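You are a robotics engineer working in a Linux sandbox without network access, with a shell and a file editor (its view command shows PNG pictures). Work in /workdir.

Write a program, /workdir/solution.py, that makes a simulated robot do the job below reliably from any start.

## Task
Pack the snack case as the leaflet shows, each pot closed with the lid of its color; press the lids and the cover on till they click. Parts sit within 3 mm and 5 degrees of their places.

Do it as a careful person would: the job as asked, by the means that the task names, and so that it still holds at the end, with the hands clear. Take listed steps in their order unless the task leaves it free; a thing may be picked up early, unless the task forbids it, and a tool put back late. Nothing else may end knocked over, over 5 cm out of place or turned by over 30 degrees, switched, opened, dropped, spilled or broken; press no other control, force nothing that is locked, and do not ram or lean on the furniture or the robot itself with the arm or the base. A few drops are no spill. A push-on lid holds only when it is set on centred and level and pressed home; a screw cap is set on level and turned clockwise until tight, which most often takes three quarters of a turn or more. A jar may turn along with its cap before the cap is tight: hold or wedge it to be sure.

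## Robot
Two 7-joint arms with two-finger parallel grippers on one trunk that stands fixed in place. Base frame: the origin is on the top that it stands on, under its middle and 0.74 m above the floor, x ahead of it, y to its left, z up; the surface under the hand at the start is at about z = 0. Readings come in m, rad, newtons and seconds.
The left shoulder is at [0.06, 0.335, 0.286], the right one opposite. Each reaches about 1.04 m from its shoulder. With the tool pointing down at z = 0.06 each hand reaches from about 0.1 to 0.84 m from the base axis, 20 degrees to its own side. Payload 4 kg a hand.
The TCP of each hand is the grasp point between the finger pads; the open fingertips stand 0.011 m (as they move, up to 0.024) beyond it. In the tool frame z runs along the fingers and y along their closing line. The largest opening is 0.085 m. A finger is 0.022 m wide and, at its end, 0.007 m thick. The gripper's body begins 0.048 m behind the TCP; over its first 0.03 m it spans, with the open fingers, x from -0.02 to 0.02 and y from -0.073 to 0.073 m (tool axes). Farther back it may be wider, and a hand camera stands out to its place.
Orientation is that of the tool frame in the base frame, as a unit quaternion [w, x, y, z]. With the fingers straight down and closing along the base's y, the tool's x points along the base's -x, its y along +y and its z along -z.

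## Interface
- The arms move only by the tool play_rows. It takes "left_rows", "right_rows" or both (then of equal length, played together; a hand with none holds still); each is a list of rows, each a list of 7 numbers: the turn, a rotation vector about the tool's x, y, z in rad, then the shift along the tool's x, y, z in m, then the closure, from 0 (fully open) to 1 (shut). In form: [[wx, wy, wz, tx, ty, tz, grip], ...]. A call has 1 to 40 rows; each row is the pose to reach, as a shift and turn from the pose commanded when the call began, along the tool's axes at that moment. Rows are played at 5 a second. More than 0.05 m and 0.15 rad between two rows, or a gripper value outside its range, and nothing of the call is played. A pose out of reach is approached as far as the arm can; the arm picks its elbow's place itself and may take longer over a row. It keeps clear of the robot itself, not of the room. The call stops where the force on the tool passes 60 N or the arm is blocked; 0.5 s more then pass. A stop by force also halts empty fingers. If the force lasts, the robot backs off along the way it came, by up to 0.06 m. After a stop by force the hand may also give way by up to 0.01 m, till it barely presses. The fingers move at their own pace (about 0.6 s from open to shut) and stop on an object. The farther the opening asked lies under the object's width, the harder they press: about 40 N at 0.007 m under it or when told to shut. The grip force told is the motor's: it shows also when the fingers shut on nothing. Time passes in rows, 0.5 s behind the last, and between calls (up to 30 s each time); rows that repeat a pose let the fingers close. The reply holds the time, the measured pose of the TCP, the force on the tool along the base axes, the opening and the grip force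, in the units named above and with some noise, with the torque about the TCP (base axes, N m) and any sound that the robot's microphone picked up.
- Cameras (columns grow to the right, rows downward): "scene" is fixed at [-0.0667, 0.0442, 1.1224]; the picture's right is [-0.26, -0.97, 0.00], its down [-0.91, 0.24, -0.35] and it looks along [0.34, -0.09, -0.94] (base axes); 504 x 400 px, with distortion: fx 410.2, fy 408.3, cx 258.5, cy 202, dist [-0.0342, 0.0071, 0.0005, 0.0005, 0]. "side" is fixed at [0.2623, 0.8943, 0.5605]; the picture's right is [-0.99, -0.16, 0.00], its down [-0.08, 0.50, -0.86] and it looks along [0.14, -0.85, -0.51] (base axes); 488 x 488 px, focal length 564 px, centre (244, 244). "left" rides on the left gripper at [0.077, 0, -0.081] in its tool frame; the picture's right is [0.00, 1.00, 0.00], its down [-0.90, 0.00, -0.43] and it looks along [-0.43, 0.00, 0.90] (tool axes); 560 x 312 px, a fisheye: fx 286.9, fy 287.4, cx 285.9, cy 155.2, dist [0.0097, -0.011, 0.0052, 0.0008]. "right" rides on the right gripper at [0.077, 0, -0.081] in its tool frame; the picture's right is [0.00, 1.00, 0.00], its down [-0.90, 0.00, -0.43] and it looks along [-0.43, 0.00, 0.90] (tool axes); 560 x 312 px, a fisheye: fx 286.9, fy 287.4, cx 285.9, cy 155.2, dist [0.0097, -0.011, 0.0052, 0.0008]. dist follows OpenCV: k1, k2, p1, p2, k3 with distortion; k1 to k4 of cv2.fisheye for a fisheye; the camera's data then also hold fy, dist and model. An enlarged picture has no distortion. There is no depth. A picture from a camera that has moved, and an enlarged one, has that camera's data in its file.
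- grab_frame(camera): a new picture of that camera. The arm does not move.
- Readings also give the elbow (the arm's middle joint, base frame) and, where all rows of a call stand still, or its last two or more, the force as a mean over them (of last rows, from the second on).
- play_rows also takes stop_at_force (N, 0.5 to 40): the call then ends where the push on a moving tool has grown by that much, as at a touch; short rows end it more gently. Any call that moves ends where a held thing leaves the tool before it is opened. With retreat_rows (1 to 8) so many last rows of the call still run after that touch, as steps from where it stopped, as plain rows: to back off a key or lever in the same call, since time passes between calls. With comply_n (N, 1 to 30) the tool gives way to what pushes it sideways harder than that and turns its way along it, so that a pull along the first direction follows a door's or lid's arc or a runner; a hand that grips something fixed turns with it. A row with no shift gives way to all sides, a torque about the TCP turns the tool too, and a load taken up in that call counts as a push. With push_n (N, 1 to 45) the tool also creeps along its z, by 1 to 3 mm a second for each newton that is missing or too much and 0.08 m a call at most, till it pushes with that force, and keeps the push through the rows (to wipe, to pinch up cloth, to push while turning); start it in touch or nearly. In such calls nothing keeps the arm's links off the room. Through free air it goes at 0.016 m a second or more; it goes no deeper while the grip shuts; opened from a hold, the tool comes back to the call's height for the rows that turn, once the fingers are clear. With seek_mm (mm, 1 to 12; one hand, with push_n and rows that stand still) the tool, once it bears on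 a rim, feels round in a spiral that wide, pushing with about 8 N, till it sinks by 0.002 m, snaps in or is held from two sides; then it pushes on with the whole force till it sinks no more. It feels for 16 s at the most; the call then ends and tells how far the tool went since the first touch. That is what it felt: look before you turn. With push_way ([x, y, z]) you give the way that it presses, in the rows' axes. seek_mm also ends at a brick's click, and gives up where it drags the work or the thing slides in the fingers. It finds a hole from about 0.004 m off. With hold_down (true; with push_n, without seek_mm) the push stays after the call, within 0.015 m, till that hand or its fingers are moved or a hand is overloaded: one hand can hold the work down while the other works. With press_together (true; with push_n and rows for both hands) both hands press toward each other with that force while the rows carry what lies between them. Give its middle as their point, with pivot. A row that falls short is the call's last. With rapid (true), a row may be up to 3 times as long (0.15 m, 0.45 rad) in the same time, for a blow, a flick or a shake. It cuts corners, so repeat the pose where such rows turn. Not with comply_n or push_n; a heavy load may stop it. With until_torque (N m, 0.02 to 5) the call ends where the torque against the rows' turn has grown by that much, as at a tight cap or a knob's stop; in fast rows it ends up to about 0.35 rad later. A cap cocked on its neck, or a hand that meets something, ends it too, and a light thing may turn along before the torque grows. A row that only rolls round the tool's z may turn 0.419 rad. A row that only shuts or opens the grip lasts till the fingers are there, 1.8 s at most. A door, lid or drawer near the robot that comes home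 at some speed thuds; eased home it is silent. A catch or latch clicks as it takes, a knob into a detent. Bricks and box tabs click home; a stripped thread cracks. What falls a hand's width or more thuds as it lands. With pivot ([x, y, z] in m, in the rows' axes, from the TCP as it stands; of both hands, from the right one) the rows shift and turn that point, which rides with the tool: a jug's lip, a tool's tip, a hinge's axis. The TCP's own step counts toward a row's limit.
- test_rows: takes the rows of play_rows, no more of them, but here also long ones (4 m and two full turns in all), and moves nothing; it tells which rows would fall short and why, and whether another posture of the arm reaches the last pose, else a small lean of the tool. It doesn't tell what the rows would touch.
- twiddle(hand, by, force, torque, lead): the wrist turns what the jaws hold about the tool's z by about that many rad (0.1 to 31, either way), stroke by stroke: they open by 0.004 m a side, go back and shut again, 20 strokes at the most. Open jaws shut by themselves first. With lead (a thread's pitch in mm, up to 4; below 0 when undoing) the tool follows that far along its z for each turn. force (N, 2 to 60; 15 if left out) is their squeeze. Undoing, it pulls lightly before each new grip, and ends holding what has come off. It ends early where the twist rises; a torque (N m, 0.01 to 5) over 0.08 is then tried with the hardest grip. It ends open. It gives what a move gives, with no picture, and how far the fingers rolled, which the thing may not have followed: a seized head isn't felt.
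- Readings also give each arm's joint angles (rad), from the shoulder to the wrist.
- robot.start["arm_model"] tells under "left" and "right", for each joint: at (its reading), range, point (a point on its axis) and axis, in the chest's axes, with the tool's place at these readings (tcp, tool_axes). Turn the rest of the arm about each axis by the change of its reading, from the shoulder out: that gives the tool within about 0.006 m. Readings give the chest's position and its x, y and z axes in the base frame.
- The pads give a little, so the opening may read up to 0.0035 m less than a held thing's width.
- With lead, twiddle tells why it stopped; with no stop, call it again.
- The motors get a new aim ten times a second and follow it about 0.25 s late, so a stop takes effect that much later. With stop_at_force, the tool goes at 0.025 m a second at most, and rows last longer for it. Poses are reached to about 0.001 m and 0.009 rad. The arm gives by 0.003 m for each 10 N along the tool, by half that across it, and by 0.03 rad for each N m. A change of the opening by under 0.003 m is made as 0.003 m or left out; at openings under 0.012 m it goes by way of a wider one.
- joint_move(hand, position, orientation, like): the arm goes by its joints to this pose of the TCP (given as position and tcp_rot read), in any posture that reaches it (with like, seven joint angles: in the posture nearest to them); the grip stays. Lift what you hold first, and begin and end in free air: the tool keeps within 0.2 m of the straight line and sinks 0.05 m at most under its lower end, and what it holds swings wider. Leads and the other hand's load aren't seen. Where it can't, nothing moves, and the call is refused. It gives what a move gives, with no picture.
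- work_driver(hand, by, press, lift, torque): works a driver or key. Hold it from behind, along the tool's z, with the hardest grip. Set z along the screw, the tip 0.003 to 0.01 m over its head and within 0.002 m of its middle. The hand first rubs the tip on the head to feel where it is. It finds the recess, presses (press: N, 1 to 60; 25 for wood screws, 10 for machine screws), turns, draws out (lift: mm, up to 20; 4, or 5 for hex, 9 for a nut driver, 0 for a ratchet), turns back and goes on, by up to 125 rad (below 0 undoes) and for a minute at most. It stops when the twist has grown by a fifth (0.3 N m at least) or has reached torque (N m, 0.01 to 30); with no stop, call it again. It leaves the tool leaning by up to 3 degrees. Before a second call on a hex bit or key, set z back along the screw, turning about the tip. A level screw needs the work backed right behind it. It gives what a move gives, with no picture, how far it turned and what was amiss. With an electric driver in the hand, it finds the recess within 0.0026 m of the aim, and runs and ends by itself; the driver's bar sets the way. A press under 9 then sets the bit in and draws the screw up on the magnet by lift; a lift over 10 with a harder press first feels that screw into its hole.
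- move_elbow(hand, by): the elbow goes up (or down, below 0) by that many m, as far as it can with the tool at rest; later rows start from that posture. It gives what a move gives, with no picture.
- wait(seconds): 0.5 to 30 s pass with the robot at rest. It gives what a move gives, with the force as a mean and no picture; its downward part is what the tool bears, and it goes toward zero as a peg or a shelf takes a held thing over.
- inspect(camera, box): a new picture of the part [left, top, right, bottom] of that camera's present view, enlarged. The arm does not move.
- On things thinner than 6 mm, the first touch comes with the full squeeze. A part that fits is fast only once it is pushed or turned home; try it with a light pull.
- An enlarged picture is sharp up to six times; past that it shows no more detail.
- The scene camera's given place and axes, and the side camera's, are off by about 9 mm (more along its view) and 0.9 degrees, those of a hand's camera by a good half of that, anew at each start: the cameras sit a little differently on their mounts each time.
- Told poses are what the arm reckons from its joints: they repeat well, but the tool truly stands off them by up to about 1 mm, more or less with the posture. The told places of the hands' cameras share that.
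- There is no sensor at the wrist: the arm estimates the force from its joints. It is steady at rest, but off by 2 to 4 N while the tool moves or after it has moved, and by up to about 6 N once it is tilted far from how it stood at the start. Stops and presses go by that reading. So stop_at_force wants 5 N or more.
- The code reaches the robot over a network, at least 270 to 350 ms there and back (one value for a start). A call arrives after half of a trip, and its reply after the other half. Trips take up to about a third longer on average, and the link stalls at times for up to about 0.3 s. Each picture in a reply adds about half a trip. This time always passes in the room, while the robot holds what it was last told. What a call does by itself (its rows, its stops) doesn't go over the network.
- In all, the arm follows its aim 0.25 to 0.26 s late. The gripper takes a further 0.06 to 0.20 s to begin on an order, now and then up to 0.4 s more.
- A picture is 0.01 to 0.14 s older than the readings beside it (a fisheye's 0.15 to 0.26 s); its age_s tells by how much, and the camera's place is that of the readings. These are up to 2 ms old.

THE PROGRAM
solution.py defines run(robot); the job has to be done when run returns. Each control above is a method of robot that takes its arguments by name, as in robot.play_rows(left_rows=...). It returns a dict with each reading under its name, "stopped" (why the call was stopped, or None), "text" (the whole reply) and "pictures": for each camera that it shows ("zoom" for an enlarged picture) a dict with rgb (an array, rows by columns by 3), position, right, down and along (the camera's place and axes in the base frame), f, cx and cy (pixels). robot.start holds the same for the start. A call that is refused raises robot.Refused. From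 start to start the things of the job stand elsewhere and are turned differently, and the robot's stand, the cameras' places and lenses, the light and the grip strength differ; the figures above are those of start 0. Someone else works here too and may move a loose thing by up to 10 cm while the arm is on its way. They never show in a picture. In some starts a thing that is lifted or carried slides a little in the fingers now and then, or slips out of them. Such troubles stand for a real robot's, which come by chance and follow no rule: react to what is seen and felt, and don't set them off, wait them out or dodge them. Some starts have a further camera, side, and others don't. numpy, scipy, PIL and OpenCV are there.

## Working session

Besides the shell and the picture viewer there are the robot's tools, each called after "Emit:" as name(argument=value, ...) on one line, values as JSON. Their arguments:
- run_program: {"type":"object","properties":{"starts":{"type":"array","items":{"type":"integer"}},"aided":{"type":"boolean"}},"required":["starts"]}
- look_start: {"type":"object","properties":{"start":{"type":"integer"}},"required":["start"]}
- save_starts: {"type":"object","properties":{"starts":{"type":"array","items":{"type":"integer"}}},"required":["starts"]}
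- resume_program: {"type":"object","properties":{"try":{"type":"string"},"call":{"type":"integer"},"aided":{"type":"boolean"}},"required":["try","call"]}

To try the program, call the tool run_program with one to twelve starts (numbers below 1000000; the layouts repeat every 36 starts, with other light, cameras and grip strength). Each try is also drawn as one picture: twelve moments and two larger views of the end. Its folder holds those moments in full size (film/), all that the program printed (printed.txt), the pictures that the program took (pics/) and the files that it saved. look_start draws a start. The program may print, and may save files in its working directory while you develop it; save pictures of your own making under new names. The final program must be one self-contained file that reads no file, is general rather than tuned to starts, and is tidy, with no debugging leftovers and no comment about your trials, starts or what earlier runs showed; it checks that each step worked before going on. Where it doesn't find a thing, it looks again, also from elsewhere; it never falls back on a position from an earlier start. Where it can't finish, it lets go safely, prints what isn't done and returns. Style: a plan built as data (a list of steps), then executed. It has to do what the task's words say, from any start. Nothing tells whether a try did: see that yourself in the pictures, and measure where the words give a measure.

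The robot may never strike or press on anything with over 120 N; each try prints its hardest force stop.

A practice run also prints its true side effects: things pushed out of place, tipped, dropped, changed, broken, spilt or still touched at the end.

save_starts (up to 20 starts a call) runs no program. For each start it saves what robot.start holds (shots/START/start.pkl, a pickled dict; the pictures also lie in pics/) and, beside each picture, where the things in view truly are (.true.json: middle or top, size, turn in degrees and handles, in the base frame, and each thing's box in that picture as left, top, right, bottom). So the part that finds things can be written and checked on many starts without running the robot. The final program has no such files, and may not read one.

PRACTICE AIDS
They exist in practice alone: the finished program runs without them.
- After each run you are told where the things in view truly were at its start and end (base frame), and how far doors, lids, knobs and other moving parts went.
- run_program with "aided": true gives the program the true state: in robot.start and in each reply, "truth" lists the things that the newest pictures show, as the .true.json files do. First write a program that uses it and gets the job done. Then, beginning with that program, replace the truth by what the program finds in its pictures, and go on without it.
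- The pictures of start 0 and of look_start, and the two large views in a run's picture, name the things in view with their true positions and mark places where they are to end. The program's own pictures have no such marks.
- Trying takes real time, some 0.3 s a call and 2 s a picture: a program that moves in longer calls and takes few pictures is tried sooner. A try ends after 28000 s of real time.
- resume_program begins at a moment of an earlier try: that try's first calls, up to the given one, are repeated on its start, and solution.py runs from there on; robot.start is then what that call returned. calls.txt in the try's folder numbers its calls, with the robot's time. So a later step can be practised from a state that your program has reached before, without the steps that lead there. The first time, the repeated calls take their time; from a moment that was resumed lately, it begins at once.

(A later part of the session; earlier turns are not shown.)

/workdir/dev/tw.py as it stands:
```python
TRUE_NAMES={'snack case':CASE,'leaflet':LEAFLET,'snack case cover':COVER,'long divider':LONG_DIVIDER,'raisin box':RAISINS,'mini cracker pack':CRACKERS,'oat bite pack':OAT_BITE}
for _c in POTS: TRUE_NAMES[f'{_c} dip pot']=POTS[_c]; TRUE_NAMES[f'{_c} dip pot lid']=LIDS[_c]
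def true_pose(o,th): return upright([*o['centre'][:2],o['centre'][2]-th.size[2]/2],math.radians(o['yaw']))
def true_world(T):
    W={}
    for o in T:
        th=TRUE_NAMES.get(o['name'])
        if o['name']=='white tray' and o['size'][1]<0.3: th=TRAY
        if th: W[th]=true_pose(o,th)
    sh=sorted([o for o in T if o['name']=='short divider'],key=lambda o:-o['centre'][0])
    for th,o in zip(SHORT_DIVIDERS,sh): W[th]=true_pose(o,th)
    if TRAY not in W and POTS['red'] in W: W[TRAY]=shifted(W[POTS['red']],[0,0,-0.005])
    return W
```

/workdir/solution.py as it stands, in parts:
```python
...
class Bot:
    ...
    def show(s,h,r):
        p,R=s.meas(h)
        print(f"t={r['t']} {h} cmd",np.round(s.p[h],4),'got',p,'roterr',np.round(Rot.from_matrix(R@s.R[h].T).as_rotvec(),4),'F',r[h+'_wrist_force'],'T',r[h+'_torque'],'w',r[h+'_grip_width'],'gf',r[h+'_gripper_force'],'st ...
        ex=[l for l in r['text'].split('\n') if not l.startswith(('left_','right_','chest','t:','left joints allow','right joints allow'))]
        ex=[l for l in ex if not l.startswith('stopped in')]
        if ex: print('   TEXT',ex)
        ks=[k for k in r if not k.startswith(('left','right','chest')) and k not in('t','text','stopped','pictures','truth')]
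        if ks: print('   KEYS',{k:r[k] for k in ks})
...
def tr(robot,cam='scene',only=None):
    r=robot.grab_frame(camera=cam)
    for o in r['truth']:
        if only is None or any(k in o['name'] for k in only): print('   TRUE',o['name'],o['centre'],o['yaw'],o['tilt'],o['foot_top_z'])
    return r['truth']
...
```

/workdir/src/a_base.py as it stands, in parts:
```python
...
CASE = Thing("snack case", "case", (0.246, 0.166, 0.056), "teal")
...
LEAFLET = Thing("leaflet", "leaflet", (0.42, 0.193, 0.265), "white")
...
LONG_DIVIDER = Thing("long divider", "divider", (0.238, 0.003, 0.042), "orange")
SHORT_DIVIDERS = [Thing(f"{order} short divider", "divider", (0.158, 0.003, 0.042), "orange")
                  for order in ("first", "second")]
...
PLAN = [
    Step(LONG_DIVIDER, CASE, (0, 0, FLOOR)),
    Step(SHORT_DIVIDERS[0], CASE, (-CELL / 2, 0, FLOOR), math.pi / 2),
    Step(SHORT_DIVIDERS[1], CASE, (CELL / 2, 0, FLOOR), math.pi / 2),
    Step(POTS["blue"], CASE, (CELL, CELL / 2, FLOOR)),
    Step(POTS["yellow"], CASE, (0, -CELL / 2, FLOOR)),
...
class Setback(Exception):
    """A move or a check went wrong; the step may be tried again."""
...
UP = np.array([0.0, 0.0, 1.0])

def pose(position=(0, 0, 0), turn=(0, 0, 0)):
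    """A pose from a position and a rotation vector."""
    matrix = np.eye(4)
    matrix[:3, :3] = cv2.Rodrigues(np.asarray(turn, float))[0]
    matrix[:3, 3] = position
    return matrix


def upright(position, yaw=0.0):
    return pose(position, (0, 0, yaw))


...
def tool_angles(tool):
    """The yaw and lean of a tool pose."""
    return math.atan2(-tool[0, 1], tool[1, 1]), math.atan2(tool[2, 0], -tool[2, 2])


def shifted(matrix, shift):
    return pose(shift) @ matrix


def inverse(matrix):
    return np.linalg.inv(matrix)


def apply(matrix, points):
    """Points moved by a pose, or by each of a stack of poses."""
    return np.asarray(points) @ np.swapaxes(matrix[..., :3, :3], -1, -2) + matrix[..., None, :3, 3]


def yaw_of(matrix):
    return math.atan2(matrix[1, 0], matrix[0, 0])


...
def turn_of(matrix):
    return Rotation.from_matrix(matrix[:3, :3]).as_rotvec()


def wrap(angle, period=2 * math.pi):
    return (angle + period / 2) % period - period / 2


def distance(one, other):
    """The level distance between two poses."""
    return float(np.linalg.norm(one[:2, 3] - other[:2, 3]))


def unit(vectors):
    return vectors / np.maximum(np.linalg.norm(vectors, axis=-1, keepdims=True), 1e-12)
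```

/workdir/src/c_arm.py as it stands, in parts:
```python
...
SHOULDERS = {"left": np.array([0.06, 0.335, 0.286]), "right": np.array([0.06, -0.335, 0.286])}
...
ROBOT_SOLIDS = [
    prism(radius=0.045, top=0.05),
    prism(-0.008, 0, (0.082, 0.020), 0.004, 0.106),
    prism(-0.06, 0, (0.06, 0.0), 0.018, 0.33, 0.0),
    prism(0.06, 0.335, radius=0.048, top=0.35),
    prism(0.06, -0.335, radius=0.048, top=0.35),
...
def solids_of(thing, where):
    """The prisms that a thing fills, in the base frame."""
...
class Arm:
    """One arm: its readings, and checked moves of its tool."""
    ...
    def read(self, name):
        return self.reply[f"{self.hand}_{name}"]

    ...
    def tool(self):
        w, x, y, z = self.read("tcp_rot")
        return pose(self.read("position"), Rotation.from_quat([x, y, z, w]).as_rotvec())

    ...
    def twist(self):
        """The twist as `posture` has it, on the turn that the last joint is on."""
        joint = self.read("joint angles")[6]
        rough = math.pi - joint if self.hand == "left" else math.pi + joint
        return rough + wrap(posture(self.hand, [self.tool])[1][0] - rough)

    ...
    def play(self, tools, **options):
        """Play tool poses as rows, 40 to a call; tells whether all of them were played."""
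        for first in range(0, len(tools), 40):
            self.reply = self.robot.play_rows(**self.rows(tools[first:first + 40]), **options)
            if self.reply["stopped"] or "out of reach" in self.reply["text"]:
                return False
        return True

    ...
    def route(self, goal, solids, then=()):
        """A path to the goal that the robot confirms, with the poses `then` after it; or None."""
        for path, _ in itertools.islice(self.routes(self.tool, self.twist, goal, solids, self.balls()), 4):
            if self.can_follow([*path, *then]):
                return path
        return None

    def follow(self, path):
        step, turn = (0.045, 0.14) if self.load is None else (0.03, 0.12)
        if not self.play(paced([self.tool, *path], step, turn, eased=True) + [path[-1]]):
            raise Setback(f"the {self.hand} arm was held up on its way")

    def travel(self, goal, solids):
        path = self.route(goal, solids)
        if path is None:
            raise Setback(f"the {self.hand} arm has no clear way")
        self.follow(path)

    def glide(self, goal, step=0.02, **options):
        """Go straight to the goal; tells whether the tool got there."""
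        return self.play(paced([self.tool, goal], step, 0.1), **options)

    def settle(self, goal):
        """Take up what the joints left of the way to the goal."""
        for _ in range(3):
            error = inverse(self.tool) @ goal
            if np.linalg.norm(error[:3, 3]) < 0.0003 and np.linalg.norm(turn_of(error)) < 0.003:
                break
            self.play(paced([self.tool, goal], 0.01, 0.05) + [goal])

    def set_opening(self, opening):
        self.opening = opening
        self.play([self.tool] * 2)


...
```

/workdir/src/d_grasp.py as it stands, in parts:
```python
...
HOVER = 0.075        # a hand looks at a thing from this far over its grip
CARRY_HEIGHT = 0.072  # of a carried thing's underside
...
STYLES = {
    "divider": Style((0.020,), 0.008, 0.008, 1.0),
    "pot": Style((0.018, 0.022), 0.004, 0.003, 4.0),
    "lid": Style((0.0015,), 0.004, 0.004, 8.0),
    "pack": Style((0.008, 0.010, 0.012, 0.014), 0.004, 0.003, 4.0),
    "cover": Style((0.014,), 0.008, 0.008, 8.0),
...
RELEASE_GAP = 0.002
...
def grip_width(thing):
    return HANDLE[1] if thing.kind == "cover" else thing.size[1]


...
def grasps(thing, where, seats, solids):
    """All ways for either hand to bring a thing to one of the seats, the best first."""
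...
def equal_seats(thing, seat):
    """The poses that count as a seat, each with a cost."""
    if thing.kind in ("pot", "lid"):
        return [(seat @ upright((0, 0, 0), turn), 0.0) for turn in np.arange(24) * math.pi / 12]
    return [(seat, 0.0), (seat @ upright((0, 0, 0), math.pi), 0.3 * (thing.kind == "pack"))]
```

```bash
cd /workdir; cat > dev/mk2.sh <<'E'
#!/bin/bash
cd /workdir; cat "$@" > solution.py; python3 -m py_compile solution.py
E
chmod +x dev/mk2.sh
cat > dev/aid1.py <<'E'
import json,time
def extra(r):
    ex=[l for l in r['text'].split('\n') if not l.startswith(('left_','right_','chest','t:','left joints allow','right joints allow'))]
    return ' | '.join(e[:150] for e in ex)
class Aid:
    def __init__(s,robot):
        s.robot=robot; s.arms={h:Arm(robot,h) for h in SHOULDERS}; s.W=true_world(robot.start['truth']); s.log=[]
        if LEAFLET not in s.W: s.W[LEAFLET]=upright([0.635,s.W[CASE][1,3],0],-np.pi/2)
        s.f0={}
    def solids(s,*skip): return np.vstack([solids_of(k,v) for k,v in s.W.items() if k not in skip])
    def all(s,*skip): return np.vstack([s.solids(*skip),ROBOT_SOLIDS])
    def show(s,a,tag,goal=None):
        e='' if goal is None else f"err {np.round(1000*(a.tool[:3,3]-goal[:3,3]),1)} {np.round(1000*turn_of(a.tool@inverse(goal)))}"
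        print(f"  {a.reply['t']:.0f} {tag} {e} F{a.read('wrist_force')} w{a.width} g{a.read('gripper_force')} {extra(a.reply)}")
    def pic(s,a,tag,P=None,half=None):
        r=s.robot.grab_frame(camera=a.hand); s.log.append(dict(tag=tag,hand=a.hand,tool=a.tool.tolist(),w=a.width,truth=r['truth']))
        if P is not None:
            c=r['pictures'][a.hand]; d=np.array(P)-c['position']; v=np.array([d@c['right'],d@c['down']]); th=math.atan2(np.linalg.norm(v),d@c['along']); uv=unit(v)*th*c['f']+[c['cx'],c['cy']]
            h=int(min(150,c['f']*math.atan(half/np.linalg.norm(d)))); u=int(np.clip(uv[0],h,560-h)); v=int(np.clip(uv[1],h,312-h))
            z=s.robot.inspect(camera=a.hand,box=[u-h,v-h,u+h,v+h]); s.log.append(dict(tag=tag+' zoom',hand=a.hand,tool=a.tool.tolist(),w=a.width,truth=z['truth']))
        return r['truth']
    def true(s,th,T,near):
        best=None
        for o in T:
            k=TRUE_NAMES.get(o['name'])
            if k is th or (o['name']=='short divider' and th in SHORT_DIVIDERS):
                p=true_pose(o,th)
                if best is None or distance(p,near)<distance(best[0],near): best=(p,o)
        return best
    def rep(s,th,T,exp,tag):
        b=s.true(th,T,exp)
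        if b is None: print('   ',tag,'not seen'); return exp
        print('   ',tag,'TRUE-exp',np.round(1000*(b[0][:3,3]-exp[:3,3]),1),'yaw',round(math.degrees(wrap(yaw_of(b[0])-yaw_of(exp),math.pi)),1),'tilt',b[1]['tilt'],b[1]['foot_top_z']); return b[0]
    def park(s,a):
        if distance(a.tool,a.rest)>0.02: a.travel(a.rest,s.all())
    def step(s,st):
        th=st.thing; sty=STYLES[th.kind]; w=grip_width(th); print(th.name)
        skip=(th,) if st.support is CASE else (th,st.support)
        for attempt in range(3):
            seat=s.W[st.support]@upright(st.seat,st.turn)
            for n,g in enumerate(grasps(th,s.W[th],equal_seats(th,seat),s.solids(*skip))[:30]):
                a=s.arms[g.hand]; s.park(s.arms['left' if g.hand=='right' else 'right'])
                take=s.W[th]@inverse(g.grip); hover=shifted(take,UP*HOVER); a.opening=w+2*sty.gap
                path=a.route(hover,s.all(),[take])
                if path: break
                print('  rejected',g.hand,np.round(tool_angles(take),2),round(g.cost,2))
            else: raise Setback('no grasp')
            print('  grasp',g.hand,np.round(tool_angles(take),2),round(g.cost,2))
            a.follow(path); s.show(a,'hover',hover); a.settle(hover); s.show(a,'settled',hover)
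            T=s.pic(a,'hover '+th.name,apply(s.W[th],[[0,0,th.size[2]]])[0],th.size[0]*0.6+0.012)
            now=s.rep(th,T,s.W[th],'at hover')
            if distance(now,s.W[th])<0.003: break
            print('  MOVED'); s.W[th]=now
        a.glide(take,0.01,stop_at_force=8); s.show(a,'down',take)
        a.set_opening(max(0,w-sty.squeeze)); s.show(a,'closed',take)
        grip=inverse(a.tool)@s.W[th]; a.load=th; a.grip=grip; start=s.W.pop(th)
        a.glide(shifted(a.tool,UP*(CARRY_HEIGHT-start[2,3]))); s.show(a,'lifted')
        put=g.seat@inverse(g.grip); over=shifted(put,UP*(CARRY_HEIGHT-g.seat[2,3]))
        a.travel(over,s.all()); a.settle(over); s.show(a,'over',over); print('   elbow',a.read('elbow'),a.read('joint angles'))
        T=s.pic(a,'held '+th.name,apply(a.tool@grip,[[0,0,th.size[2]/2]])[0],0.06); now=s.rep(th,T,a.tool@grip,'held')
        s.rep(st.support,T,s.W[st.support],'support')
        d=(now[:3,3]-(a.tool@grip)[:3,3]); 
        if np.linalg.norm(d)>0.0015: print('  SLID'); put=shifted(put,-d); a.settle(shifted(over,-d*[1,1,0]))
        a.glide(shifted(put,-UP*0.004),0.005,stop_at_force=6); s.show(a,'touch',put)
        if st.clicks:
            for force in (10,20,30,42):
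                a.play([a.tool]*4,push_n=force,push_way=(a.tool[:3,:3].T@-UP).tolist()); s.show(a,f'push {force}',put)
                if 'click' in a.reply['text']: break
        a.load=None; a.set_opening(w+2*RELEASE_GAP+(0.012 if th.kind in('divider','cover') else 0)); s.show(a,'opened',put)
        a.glide(shifted(a.tool,UP*HOVER))
        T=s.pic(a,'done '+th.name,apply(g.seat,[[0,0,th.size[2]]])[0],0.06); s.W[th]=s.rep(th,T,g.seat,'done')
def run(robot):
    j=Aid(robot); t=time.time()
    try:
        for st in PLAN: j.step(st)
        for a in j.arms.values(): j.park(a)
    except Setback as e: print('SETBACK',e)
    json.dump(j.log,open('log.json','w')); print('real',time.time()-t)
E
dev/mk2.sh src/a_base.py src/c_arm.py src/d_grasp.py dev/tw.py dev/aid1.py
```

```text
(no output)
```

Emit:
run_program(starts=[0], aided=true)

```text
start 0: the program ran to its end; ended at 523 s after 328 calls; force stops 0; side effects: none; picture: runs/008_start0/film.png
truly, at the start (base frame, m): snack case middle [0.359, -0.089, 0.028], turned -87.0 degrees; long divider middle [0.296, -0.387, 0.03], turned -86.0 degrees; short divider middle [0.256, -0.389, 0.03], turned -86.0 degrees; short divider middle [0.216, -0.392, 0.03], turned -86.0 degrees; red dip pot middle [0.348, 0.2, 0.023], turned -90.0 degrees; yellow dip pot middle [0.265, 0.115, 0.023], turned -123.0 degrees; blue dip pot middle [0.421, 0.276, 0.023], turned -159.0 degrees; raisin box middle [0.159, 0.181, 0.011], turned -122.0 degrees; mini cracker pack middle [0.372, 0.428, 0.015], turned 18.0 degrees; oat bite pack middle [0.539, 0.4, 0.01], turned 108.0 degrees; red dip pot lid middle [0.28, 0.305, 0.011], turned 81.0 degrees; yellow dip pot lid middle [0.453, 0.2, 0.011], turned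 -13.0 degrees; blue dip pot lid middle [0.215, -0.169, 0.006], turned 79.0 degrees; snack case cover middle [0.404, -0.38, 0.02], turned -86.0 degrees; leaflet middle [0.635, -0.09, 0.133], turned -90.0 degrees; white tray middle [0.348, 0.2, 0.006], turned -90.0 degrees
truly, at the end (base frame, m): snack case middle [0.358, -0.089, 0.028], turned -86.0 degrees; long divider middle [0.358, -0.089, 0.027], turned -86.0 degrees; short divider middle [0.356, -0.049, 0.027], turned -176.0 degrees; short divider middle [0.361, -0.129, 0.027], turned 4.0 degrees; red dip pot middle [0.395, -0.007, 0.024], turned 139.0 degrees; yellow dip pot middle [0.325, -0.088, 0.024], turned -103.0 degrees; blue dip pot middle [0.404, -0.169, 0.024], turned 138.0 degrees; raisin box middle [0.315, -0.011, 0.017], turned -87.0 degrees; mini cracker pack middle [0.399, -0.087, 0.021], turned -88.0 degrees; oat bite pack middle [0.321, -0.171, 0.016], turned -87.0 degrees; red dip pot lid middle [0.395, -0.006, 0.042], turned 38.0 degrees; yellow dip pot lid middle [0.325, -0.088, 0.041], turned -143.0 degrees; blue dip pot lid middle [0.404, -0.169, 0.042], turned 48.0 degrees; snack case cover middle [0.358, -0.089, 0.063], turned -86.0 degrees; white tray middle [0.341, -0.384, 0.012], turned -86.0 degrees
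 456 settled err [ 0.1 -1.2 -0.5] [2. 1. 1.] F[-1.9, -0.2, 0.5] w0.0444 g0.1 
    at hover TRUE-exp [0. 0. 0.] yaw 0.0 tilt 0 [0.0, 0.022]
  461 down err [ 0.1  0.4 -0.4] [-1.  2.  1.] F[-1.3, 0.3, -0.5] w0.0444 g0.0 
  462 closed err [-0.1  0.6  0.1] [-1.  2.  1.] F[-1.3, 0.4, -0.6] w0.0357 g11.0 
  464 lifted  F[-0.8, 0.0, -0.7] w0.0357 g10.8 
  471 over err [-0.4  0.5  1.1] [-1. -4.  7.] F[-1.2, 0.4, -0.7] w0.0357 g11.1 
   elbow [0.1051, -0.1018, 0.6371] [-1.84, -0.574, -2.484, 1.911, -0.469, 0.81, 1.237]
    held TRUE-exp [-0.1  0.1 -0. ] yaw -0.3 tilt 0 [0.073, 0.095]
    support TRUE-exp [0. 1. 0.] yaw 1.0 tilt 0 [0.0, 0.056]
  476 touch err [-0.3 -0.9 -0.1] [-1. -4. -1.] F[-1.7, -0.8, 0.5] w0.0357 g10.9 stopped in row 15 (right hand): the force on the tool changed by as much as was asked; the commanded pose now lies on the row's line, as far along as 
  478 opened err [ 0.  -0.2 -0.4] [-0.  6. -1.] F[-1.7, 0.0, -0.7] w0.04 g0.1 
    done TRUE-exp [0.1 0.2 0. ] yaw 0.0 tilt 0 [0.006, 0.028]
cover
  grasp right [-1.5 -0. ] 0.09
  484 hover err [-0.8  0.   1.5] [-6. -3. -2.] F[-0.5, 0.8, 0.0] w0.032 g0.1 
  488 settled err [-0.1 -0.5 -0.8] [-0.  3. -0.] F[0.0, 0.0, -0.6] w0.032 g0.2 
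    at hover TRUE-exp [0. 0. 0.] yaw 0.0 tilt 0 [0.005, 0.035]
  493 down err [-0.4 -0.2  0.8] [-3. -3. -0.] F[-0.9, 0.9, -0.7] w0.032 g0.0 
  494 closed err [-0.6 -0.3  0.4] [-3. -3. -2.] F[-1.2, 1.1, -0.2] w0.0161 g29.4 
  496 lifted  F[-1.6, -0.3, -2.5] w0.0161 g29.4 
  503 over err [-0.1 -0.4 -0. ] [ 6.  3. -4.] F[0.0, -0.1, -1.2] w0.0161 g29.0 
   elbow [0.1329, -0.1099, 0.6369] [-1.96, -0.572, -2.337, 1.986, -0.571, 0.82, 1.571]
    held TRUE-exp [-0.3 -0.2  0.4] yaw 0.1 tilt 1 [0.07, 0.103]
    support TRUE-exp [0. 1. 0.] yaw 1.0 tilt 0 [0.0, 0.056]
  506 touch err [ 0.1 -0.1  7. ] [ 6.  3. -4.] F[-0.8, -0.8, -2.8] w0.0161 g29.3 stopped in row 6 (right hand): the force on the tool changed by as much as was asked; the commanded pose now lies on the row's line, as far along as t
  508 push 10 err [0.5 0.3 1.4] [6. 3. 4.] F[-3.5, -2.0, 9.1] w0.0161 g29.1 
  510 push 20 err [0.7 0.5 1.3] [6. 3. 4.] F[-5.3, -3.1, 18.6] w0.0161 g28.9 
  511 push 30 err [0.8 0.4 1.1] [11.  0.  6.] F[-7.0, -3.1, 27.7] w0.0161 g29.0 
  513 push 42 err [ 0.3  0.4 -3.1] [ 7. -1.  7.] F[-9.8, -6.0, 41.6] w0.0161 g29.2 heard: snap
  515 opened err [-0.5 -0.2 -3.2] [ 4. -1.  7.] F[-0.5, -0.1, 0.4] w0.0324 g0.1 
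    done TRUE-exp [-1.  0.  0.] yaw 1.0 tilt 0 [0.048, 0.078]
real 575.8109183311462
```

```bash
cd /workdir; d=$(ls -d runs/* | tail -1); echo $d; cut -c1-250 $d/printed.txt | head -150
```

```text
runs/008_start0
long divider
  grasp right [-1.5   0.17] 0.32
  9 hover err [-0.2  0.1 -0.4] [ 3. -1.  4.] F[-0.9, 0.1, -1.1] w0.0196 g0.0 
  12 settled err [ 0.3 -0.9  0.4] [1. 1. 4.] F[-0.5, -0.3, -1.0] w0.0196 g0.1 
    at hover TRUE-exp [0. 0. 0.] yaw 0.0 tilt 0 [0.009, 0.051]
  17 down err [-0.4  0.1 -0.6] [1. 1. 4.] F[-0.3, 0.2, -0.8] w0.0196 g0.0 
  19 closed err [-0.1  0.1 -0.5] [-6.  2.  4.] F[-0.1, 0.6, -0.6] w0.0028 g35.1 
  20 lifted  F[-0.9, -0.5, -0.7] w0.0028 g34.2 
  28 over err [ 0.4 -0.5 -0.1] [-0.  7. -5.] F[-0.4, 1.4, -0.4] w0.0028 g35.0 
   elbow [0.226, -0.2831, 0.67] [0.312, 0.426, -0.3, 2.08, -0.051, 0.572, 1.077]
    held TRUE-exp [-0.3  0.4  0.6] yaw 0.5 tilt 1 [0.072, 0.115]
    support TRUE-exp [0. 0. 0.] yaw 0.0 tilt 0 [0.0, 0.056]
  33 touch err [ 0.4  0.  -0.7] [ 0. -4. -0.] F[-1.1, -0.6, 0.2] w0.0028 g34.7 stopped in row 14 (right hand): the force on the tool changed by as much as was asked; the commanded pose now lies on the row's line, as far along as 
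  35 opened err [ 0.3  0.  -0.8] [-1. -3. -0.] F[-0.8, -0.3, -0.8] w0.0189 g0.0 
    done TRUE-exp [ 0.  0. -0.] yaw 0.0 tilt 0 [0.006, 0.048]
first short divider
  grasp left [1.64 0.17] 0.65
  48 hover err [-1.1 -0.1 -0.7] [ 3.  0. -2.] F[-2.0, 1.3, 0.8] w0.0196 g0.1 
  52 settled err [-0.4 -0.   0.6] [-0.  0. -2.] F[-2.6, 1.2, 0.4] w0.0196 g0.0 
    at hover TRUE-exp [0. 0. 0.] yaw 0.0 tilt 0 [0.009, 0.051]
  57 down err [-0.1 -0.  -0.7] [ 1. -1.  7.] F[-3.4, 0.2, 1.2] w0.0196 g0.0 
  59 closed err [-0.2 -0.   0. ] [-0.  1.  4.] F[-3.7, 0.3, 1.6] w0.0028 g34.9 
  60 lifted  F[-2.0, 0.9, -0.7] w0.0028 g35.2 
  69 over err [-0.3 -0.  -0.1] [ 3. -2.  2.] F[-1.4, 0.9, 1.5] w0.0028 g35.0 
   elbow [0.3858, 0.242, 0.537] [0.29, 0.942, -0.962, 1.433, 0.623, 1.22, 1.792]
    held TRUE-exp [-0.7  0.1  0.2] yaw 0.1 tilt 0 [0.072, 0.114]
    support TRUE-exp [0. 0. 0.] yaw 0.0 tilt 0 [0.0, 0.056]
  74 touch err [ 0.8 -0.1 -0.1] [-4.  2.  0.] F[-2.5, 0.2, 3.6] w0.0028 g34.9 stopped in row 14 (left hand): the force on the tool changed by as much as was asked; the commanded pose now lies on the row's line, as far along as t
  75 opened err [ 0.8 -0.2 -0.1] [-4.  2.  0.] F[-2.6, -0.5, 1.2] w0.0189 g0.1 
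    done TRUE-exp [ 0.1  0.1 -0. ] yaw 0.0 tilt 0 [0.006, 0.048]
second short divider
  grasp left [1.64 0.17] 0.57
  82 hover err [-0.7  0.4 -0.4] [-2.  1. -2.] F[-0.5, 2.1, 0.4] w0.0189 g0.1 
  86 settled err [0.2 0.3 0.4] [-4. -4. -4.] F[-0.9, 0.6, 0.3] w0.0189 g0.0 
    at hover TRUE-exp [0. 0. 0.] yaw 0.0 tilt 0 [0.009, 0.051]
  91 down err [-0.   0.1 -0.1] [1. 2. 4.] F[-3.1, 0.5, 0.7] w0.0189 g0.0 
  93 closed err [-0.1  0.1 -0.2] [1. 2. 4.] F[-3.0, 0.4, 0.9] w0.0028 g35.0 
  94 lifted  F[-2.4, 1.2, 0.1] w0.0028 g35.4 
  102 over err [-0.3  0.4  0.2] [-1.  2.  2.] F[-0.4, 0.7, -0.4] w0.0028 g35.0 
   elbow [0.169, 0.0921, 0.615] [1.162, 0.67, 0.045, 1.557, 0.169, 0.857, -1.29]
    held TRUE-exp [0.2 0.4 0.6] yaw 0.1 tilt 0 [0.073, 0.115]
    support TRUE-exp [0. 0. 0.] yaw 0.0 tilt 0 [0.0, 0.056]
  108 touch err [ 0.4  0.1 -0.3] [-2. -6. -6.] F[-1.9, 1.4, 1.1] w0.0028 g34.8 stopped in row 15 (left hand): the force on the tool changed by as much as was asked; the commanded pose now lies on the row's line, as far along as t
  109 opened err [ 0.4  0.1 -0.3] [ 0. -6. -4.] F[-2.0, 1.1, 0.8] w0.0189 g0.0 
    done TRUE-exp [ 0.9 -0.1 -0. ] yaw 0.0 tilt 0 [0.006, 0.048]
blue pot
  grasp left [-2.78 -0.  ] 0.24
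  117 hover err [-1.4 -0.3  0.1] [1. 4. 6.] F[-1.2, 2.4, 1.6] w0.0499 g0.1 
  120 settled err [0.5 0.2 0.1] [ 0. -2. -2.] F[-0.6, 1.8, 1.6] w0.0499 g0.0 
    at hover TRUE-exp [0. 0. 0.] yaw 0.0 tilt 0 [0.005, 0.041]
  125 down err [-0.8 -0.2 -0.3] [-0. -0.  7.] F[-1.2, 1.9, 1.7] w0.0499 g0.2 
  127 closed err [-0.7 -0.2  0.1] [ 0. -2.  7.] F[-0.7, 1.2, 2.1] w0.0412 g5.3 
  129 lifted  F[-1.8, 0.8, -0.1] w0.0407 g4.7 
  137 over err [ 0.5 -0.4 -0.1] [ 1.  2. -8.] F[-1.5, 0.6, -0.2] w0.0407 g5.2 
   elbow [0.2741, 0.0859, 0.5541] [0.869, 0.883, -0.204, 1.14, 0.173, 1.136, -0.333]
    held TRUE-exp [ 1.  -0.4  0.2] yaw -0.1 tilt 0 [0.072, 0.108]
    support TRUE-exp [0. 0. 0.] yaw 0.0 tilt 0 [0.0, 0.056]
  142 touch err [ 0.3 -0.7 -0.6] [ 0. -0.  3.] F[-2.4, 0.8, 4.4] w0.0412 g5.3 
  144 opened err [ 0.2 -0.6 -0.6] [ 0. -0.  3.] F[-2.2, 0.7, 0.2] w0.0465 g0.1 
    done TRUE-exp [ 0.9 -1.2  0. ] yaw -1.0 tilt 0 [0.006, 0.042]
yellow pot
  grasp right [-2.67 -0.  ] 0.24
  159 hover err [-0.3  1.1  0.6] [-3.  3. -1.] F[-0.5, -1.5, -0.9] w0.0499 g0.1 
  163 settled err [0.2 0.1 0.3] [-1.  4. -1.] F[-0.6, -0.2, -1.3] w0.0499 g0.0 
    at hover TRUE-exp [0. 0. 0.] yaw 0.0 tilt 0 [0.005, 0.041]
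  168 down err [-0.6  0.3 -0.1] [ 1. -4. -1.] F[-1.0, -0.8, -0.3] w0.0499 g0.1 
  169 closed err [-0.3  0.3 -0.1] [ 1. -4. -1.] F[-0.8, -0.6, 0.1] w0.0407 g4.0 
  171 lifted  F[-1.1, -0.9, -1.2] w0.0407 g4.3 
  178 over err [-0.5  0.1 -0.3] [1. 3. 3.] F[-0.3, -0.9, -0.7] w0.0407 g4.6 
   elbow [0.213, -0.252, 0.67] [0.506, 0.424, -0.305, 2.091, 0.201, 0.654, -0.106]
    held TRUE-exp [0.3 1.2 0.2] yaw -0.2 tilt 0 [0.072, 0.108]
    support TRUE-exp [0. 0. 0.] yaw 0.0 tilt 0 [0.0, 0.056]
  183 touch err [ 0.7  0.8 -2. ] [ 1. -6. -4.] F[-1.2, 1.2, 1.1] w0.0407 g4.6 
  185 opened err [ 0.5  0.6 -2.4] [ 1. -6. -4.] F[-1.3, 0.8, -2.7] w0.046 g0.1 
    done TRUE-exp [0.9 1.1 0. ] yaw -1.0 tilt 0 [0.006, 0.042]
red pot
  grasp right [-1.57 -0.  ] 0.24
  192 hover err [-0.6  0.2 -2.1] [-8.  3.  3.] F[-0.5, -0.1, -1.4] w0.0499 g0.0 
  196 settled err [0.1 0.4 0.1] [ 0. -0.  3.] F[-1.5, -0.3, -1.2] w0.0499 g0.0 
    at hover TRUE-exp [0. 0. 0.] yaw 0.0 tilt 0 [0.005, 0.041]
  201 down err [ 0.5  0.7 -0.2] [ 0. -0.  3.] F[-0.9, 0.3, -0.4] w0.0499 g0.1 
  202 closed err [0.6 0.7 0.1] [-0.  3.  3.] F[-1.0, 0.4, 0.1] w0.0412 g4.9 
  204 lifted  F[-0.7, -0.2, -2.5] w0.0412 g5.5 
  212 over err [ 0.  -0.1 -0.2] [ 1. -3.  1.] F[-1.6, -0.6, -1.2] w0.0412 g5.0 
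   elbow [0.2158, -0.1541, 0.6349] [0.869, 0.59, 0.155, 1.733, -0.115, 0.826, -1.396]
    held TRUE-exp [-0.7 -0.8  0.3] yaw 0.1 tilt 0 [0.072, 0.108]
    support TRUE-exp [0. 0. 0.] yaw 0.0 tilt 0 [0.0, 0.056]
  217 touch err [-0.3 -0.1 -1.5] [0. 6. 1.] F[-2.4, -0.1, 3.8] w0.0412 g5.5 
  219 opened err [-0.3 -0.4 -1.7] [1. 8. 1.] F[-1.5, 0.8, -0.8] w0.0465 g0.0 
    done TRUE-exp [-0.8  0.   0. ] yaw 0.0 tilt 0 [0.006, 0.042]
blue lid
  grasp left [ 2.95 -0.  ] 0.27
  234 hover err [-0.7  0.  -2.5] [ 6.  1. -4.] F[-3.0, 0.9, 1.9] w0.0573 g0.0 
  237 settled err [-0.1  1.  -0.1] [-2.  2.  2.] F[-1.6, 1.4, 0.6] w0.0573 g0.0 
    at hover TRUE-exp [0. 0. 0.] yaw 0.0 tilt 0 [0.0, 0.011]
  242 down err [ 0.4 -0.8 -0.7] [-2.  2.  2.] F[-0.9, 1.3, 0.7] w0.0573 g0.1 
  244 closed err [ 0.4 -0.9 -0.4] [-2.  2.  2.] F[-1.0, 1.2, 0.6] w0.0492 g19.1 
  245 lifted  F[-0.8, 1.9, 1.3] w0.0492 g18.9 
  253 over err [ 0.2 -0.3 -0.3] [ 5.  7. -8.] F[-2.8, 2.4, 1.5] w0.0492 g19.0 
   elbow [0.2919, 0.0891, 0.541] [0.82, 0.922, -0.305, 1.145, 0.265, 1.119, -0.372]
    held TRUE-exp [-0.3 -0.8 -0.6] yaw 0.5 tilt 0 [0.071, 0.083]
    support TRUE-exp [0. 0. 0.] yaw 0.0 tilt 0 [0.006, 0.042]
  256 touch err [0.7 0.  3.6] [-6.  0.  1.] F[-2.3, 1.4, 1.4] w0.0492 g19.5 stopped in row 9 (left hand): the force on the tool changed by as much as was asked; the commanded pose now lies on the row's line, as far along as th
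  258 push 10 err [ 1.1 -1.   3.4] [-10.  -3.   1.] F[-3.0, 3.4, 9.9] w0.0492 g19.0 
  260 push 20 err [ 1.7 -2.  -4.9] [-10.  -5.   1.] F[-1.8, 1.9, 10.5] w0.0492 g18.9 
  262 push 30 err [  2.1  -2.5 -20.6] [-18. -12.   1.] F[-4.8, 5.2, 21.0] w0.0488 g17.2 
  264 push 42 err [  2.4  -2.9 -20.8] [-28. -23.   1.] F[-10.1, 14.8, 41.9] w0.0488 g17.0 
  266 opened err [  2.   -2.8 -20.5] [-29. -25.   1.] F[-2.6, 1.5, 0.4] w0.0529 g0.1 
    done TRUE-exp [ 1.  -1.   3.5] yaw 0.0 tilt 0 [0.036, 0.047]
yellow lid
  grasp right [ 0.03 -0.  ] 0.36
  282 hover err [-0.5  0.6 -0.6] [-4. -0. -3.] F[0.1, 0.3, -0.9] w0.0573 g0.0 
  286 settled err [-0.2  0.5 -0.6] [-4. -0. -3.] F[-0.9, -0.1, -1.2] w0.0573 g0.0 
    at hover TRUE-exp [0. 0. 0.] yaw 0.0 tilt 0 [0.005, 0.016]
  291 down err [ 0.5 -0.5  0.1] [-4. -0. -3.] F[-2.0, 0.1, -0.7] w0.0573 g0.0 
  292 closed err [ 0.7 -0.9  0.5] [ 4. -4.  3.] F[-2.1, -0.3, -0.8] w0.0488 g18.2 
  294 lifted  F[-1.6, 0.9, -2.2] w0.0488 g18.2 
  304 over err [-0.1  0.1  0.2] [ 2.  1. -6.] F[-0.4, 0.8, -0.4] w0.0488 g18.5 
   elbow [0.2321, -0.249, 0.6611] [0.471, 0.475, -0.358, 2.103, 0.281, 0.609, -0.211]
    held TRUE-exp [-2.  -0.1 -0.2] yaw -0.5 tilt 0 [0.072, 0.083]
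    support TRUE-exp [0. 0. 0.] yaw 0.0 tilt 0 [0.006, 0.042]
  SLID
  311 touch err [0.3 0.2 7.3] [-1.  2.  3.] F[-1.2, 0.7, -0.3] w0.0488 g18.8 stopped in row 9 (right hand): the force on the tool changed by as much as was asked; the commanded pose now lies on the row's line, as far along as t
  313 push 10 err [0.9 0.8 3.1] [2. 1. 3.] F[-1.7, 1.1, 7.7] w0.0488 g18.7 
  314 push 20 err [ 1.4  1.3 -0.2] [ 3. -1.  2.] F[-1.9, 0.5, 15.6] w0.0488 g18.1 
  316 push 30 err [  2.    1.8 -12.1] [ 5. -2.  2.] F[-1.6, 1.8, 16.1] w0.0483 g18.6 
  318 push 42 err [  4.    3.2 -26.2] [  6. -13.  -4.] F[-5.5, -0.1, 37.9] w0.0481 g16.6 heard: snap
  320 opened err [  3.5   3.3 -25.7] [  4. -14.  -8.] F[-3.1, 0.4, 0.7] w0.0513 g0.0 
    done TRUE-exp [5.  2.  2.5] yaw 5.0 tilt 0 [0.035, 0.046]
red lid
  grasp right [-1.47 -0.  ] 0.4
  327 hover err [ 0.4  0.2 -1.3] [-0.  3.  0.] F[0.5, 0.5, -0.4] w0.0573 g0.0 
  331 settled err [-0.6 -0.1  0.3] [-3. -6.  0.] F[-0.2, -0.9, -0.9] w0.0573 g0.1 
    at hover TRUE-exp [0. 0. 0.] yaw 0.0 tilt 0 [0.005, 0.016]
  336 down err [ 0.3 -0.7 -0.2] [-2.  4.  0.] F[-0.8, -0.2, -0.2] w0.0573 g0.1 
  337 closed err [ 0.3 -0.4  0.5] [-0.  3.  0.] F[-1.3, -0.9, 1.8] w0.0492 g18.8 
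  339 lifted  F[-0.9, 0.0, -0.6] w0.0492 g19.1 
  347 over err [0.2 0.3 0.6] [-4.  5.  3.] F[-1.3, 0.4, -1.3] w0.0492 g18.6 
   elbow [0.2809, -0.2029, 0.621] [0.545, 0.654, -0.339, 1.728, 0.281, 0.813, -0.173]
    held TRUE-exp [-0.2  0.4 -0.6] yaw -0.2 tilt 0 [0.072, 0.083]
    support TRUE-exp [-2.  1.  0.] yaw 1.0 tilt 0 [0.006, 0.042]
  350 touch err [0.  0.2 9.4] [-2. -1. -2.] F[-0.5, 1.2, -0.5] w0.0488 g18.6 stopped in row 8 (right hand): the force on the tool changed by as much as was asked; the commanded pose now lies on the row's line, as far along as t
  352 push 10 err [0.3 1.7 4.9] [ 4. -0. -2.] F[-2.0, 1.5, 7.7] w0.0492 g19.4 
  354 push 20 err [ 1.5  1.4 -0.6] [ 2. -5. -2.] F[-3.0, 0.0, 12.7] w0.0488 g18.4 
  355 push 30 err [  2.3   2.4 -13.4] [ 5. -6. -2.] F[-2.1, 0.7, 16.1] w0.0483 g18.6 
  357 push 42 err [  2.5   2.  -21.9] [ 17. -28.  -2.] F[-7.0, -6.1, 39.2] w0.0481 g17.1 
  359 opened err [  2.4   2.  -21.4] [ 19. -27.  -4.] F[-0.9, 1.0, 0.8] w0.0531 g0.2 
    done TRUE-exp [1.  1.  3.5] yaw 6.0 tilt 0 [0.036, 0.047]
oat bite pack
  rejected left [-1.26 -0.  ] 0.62
```

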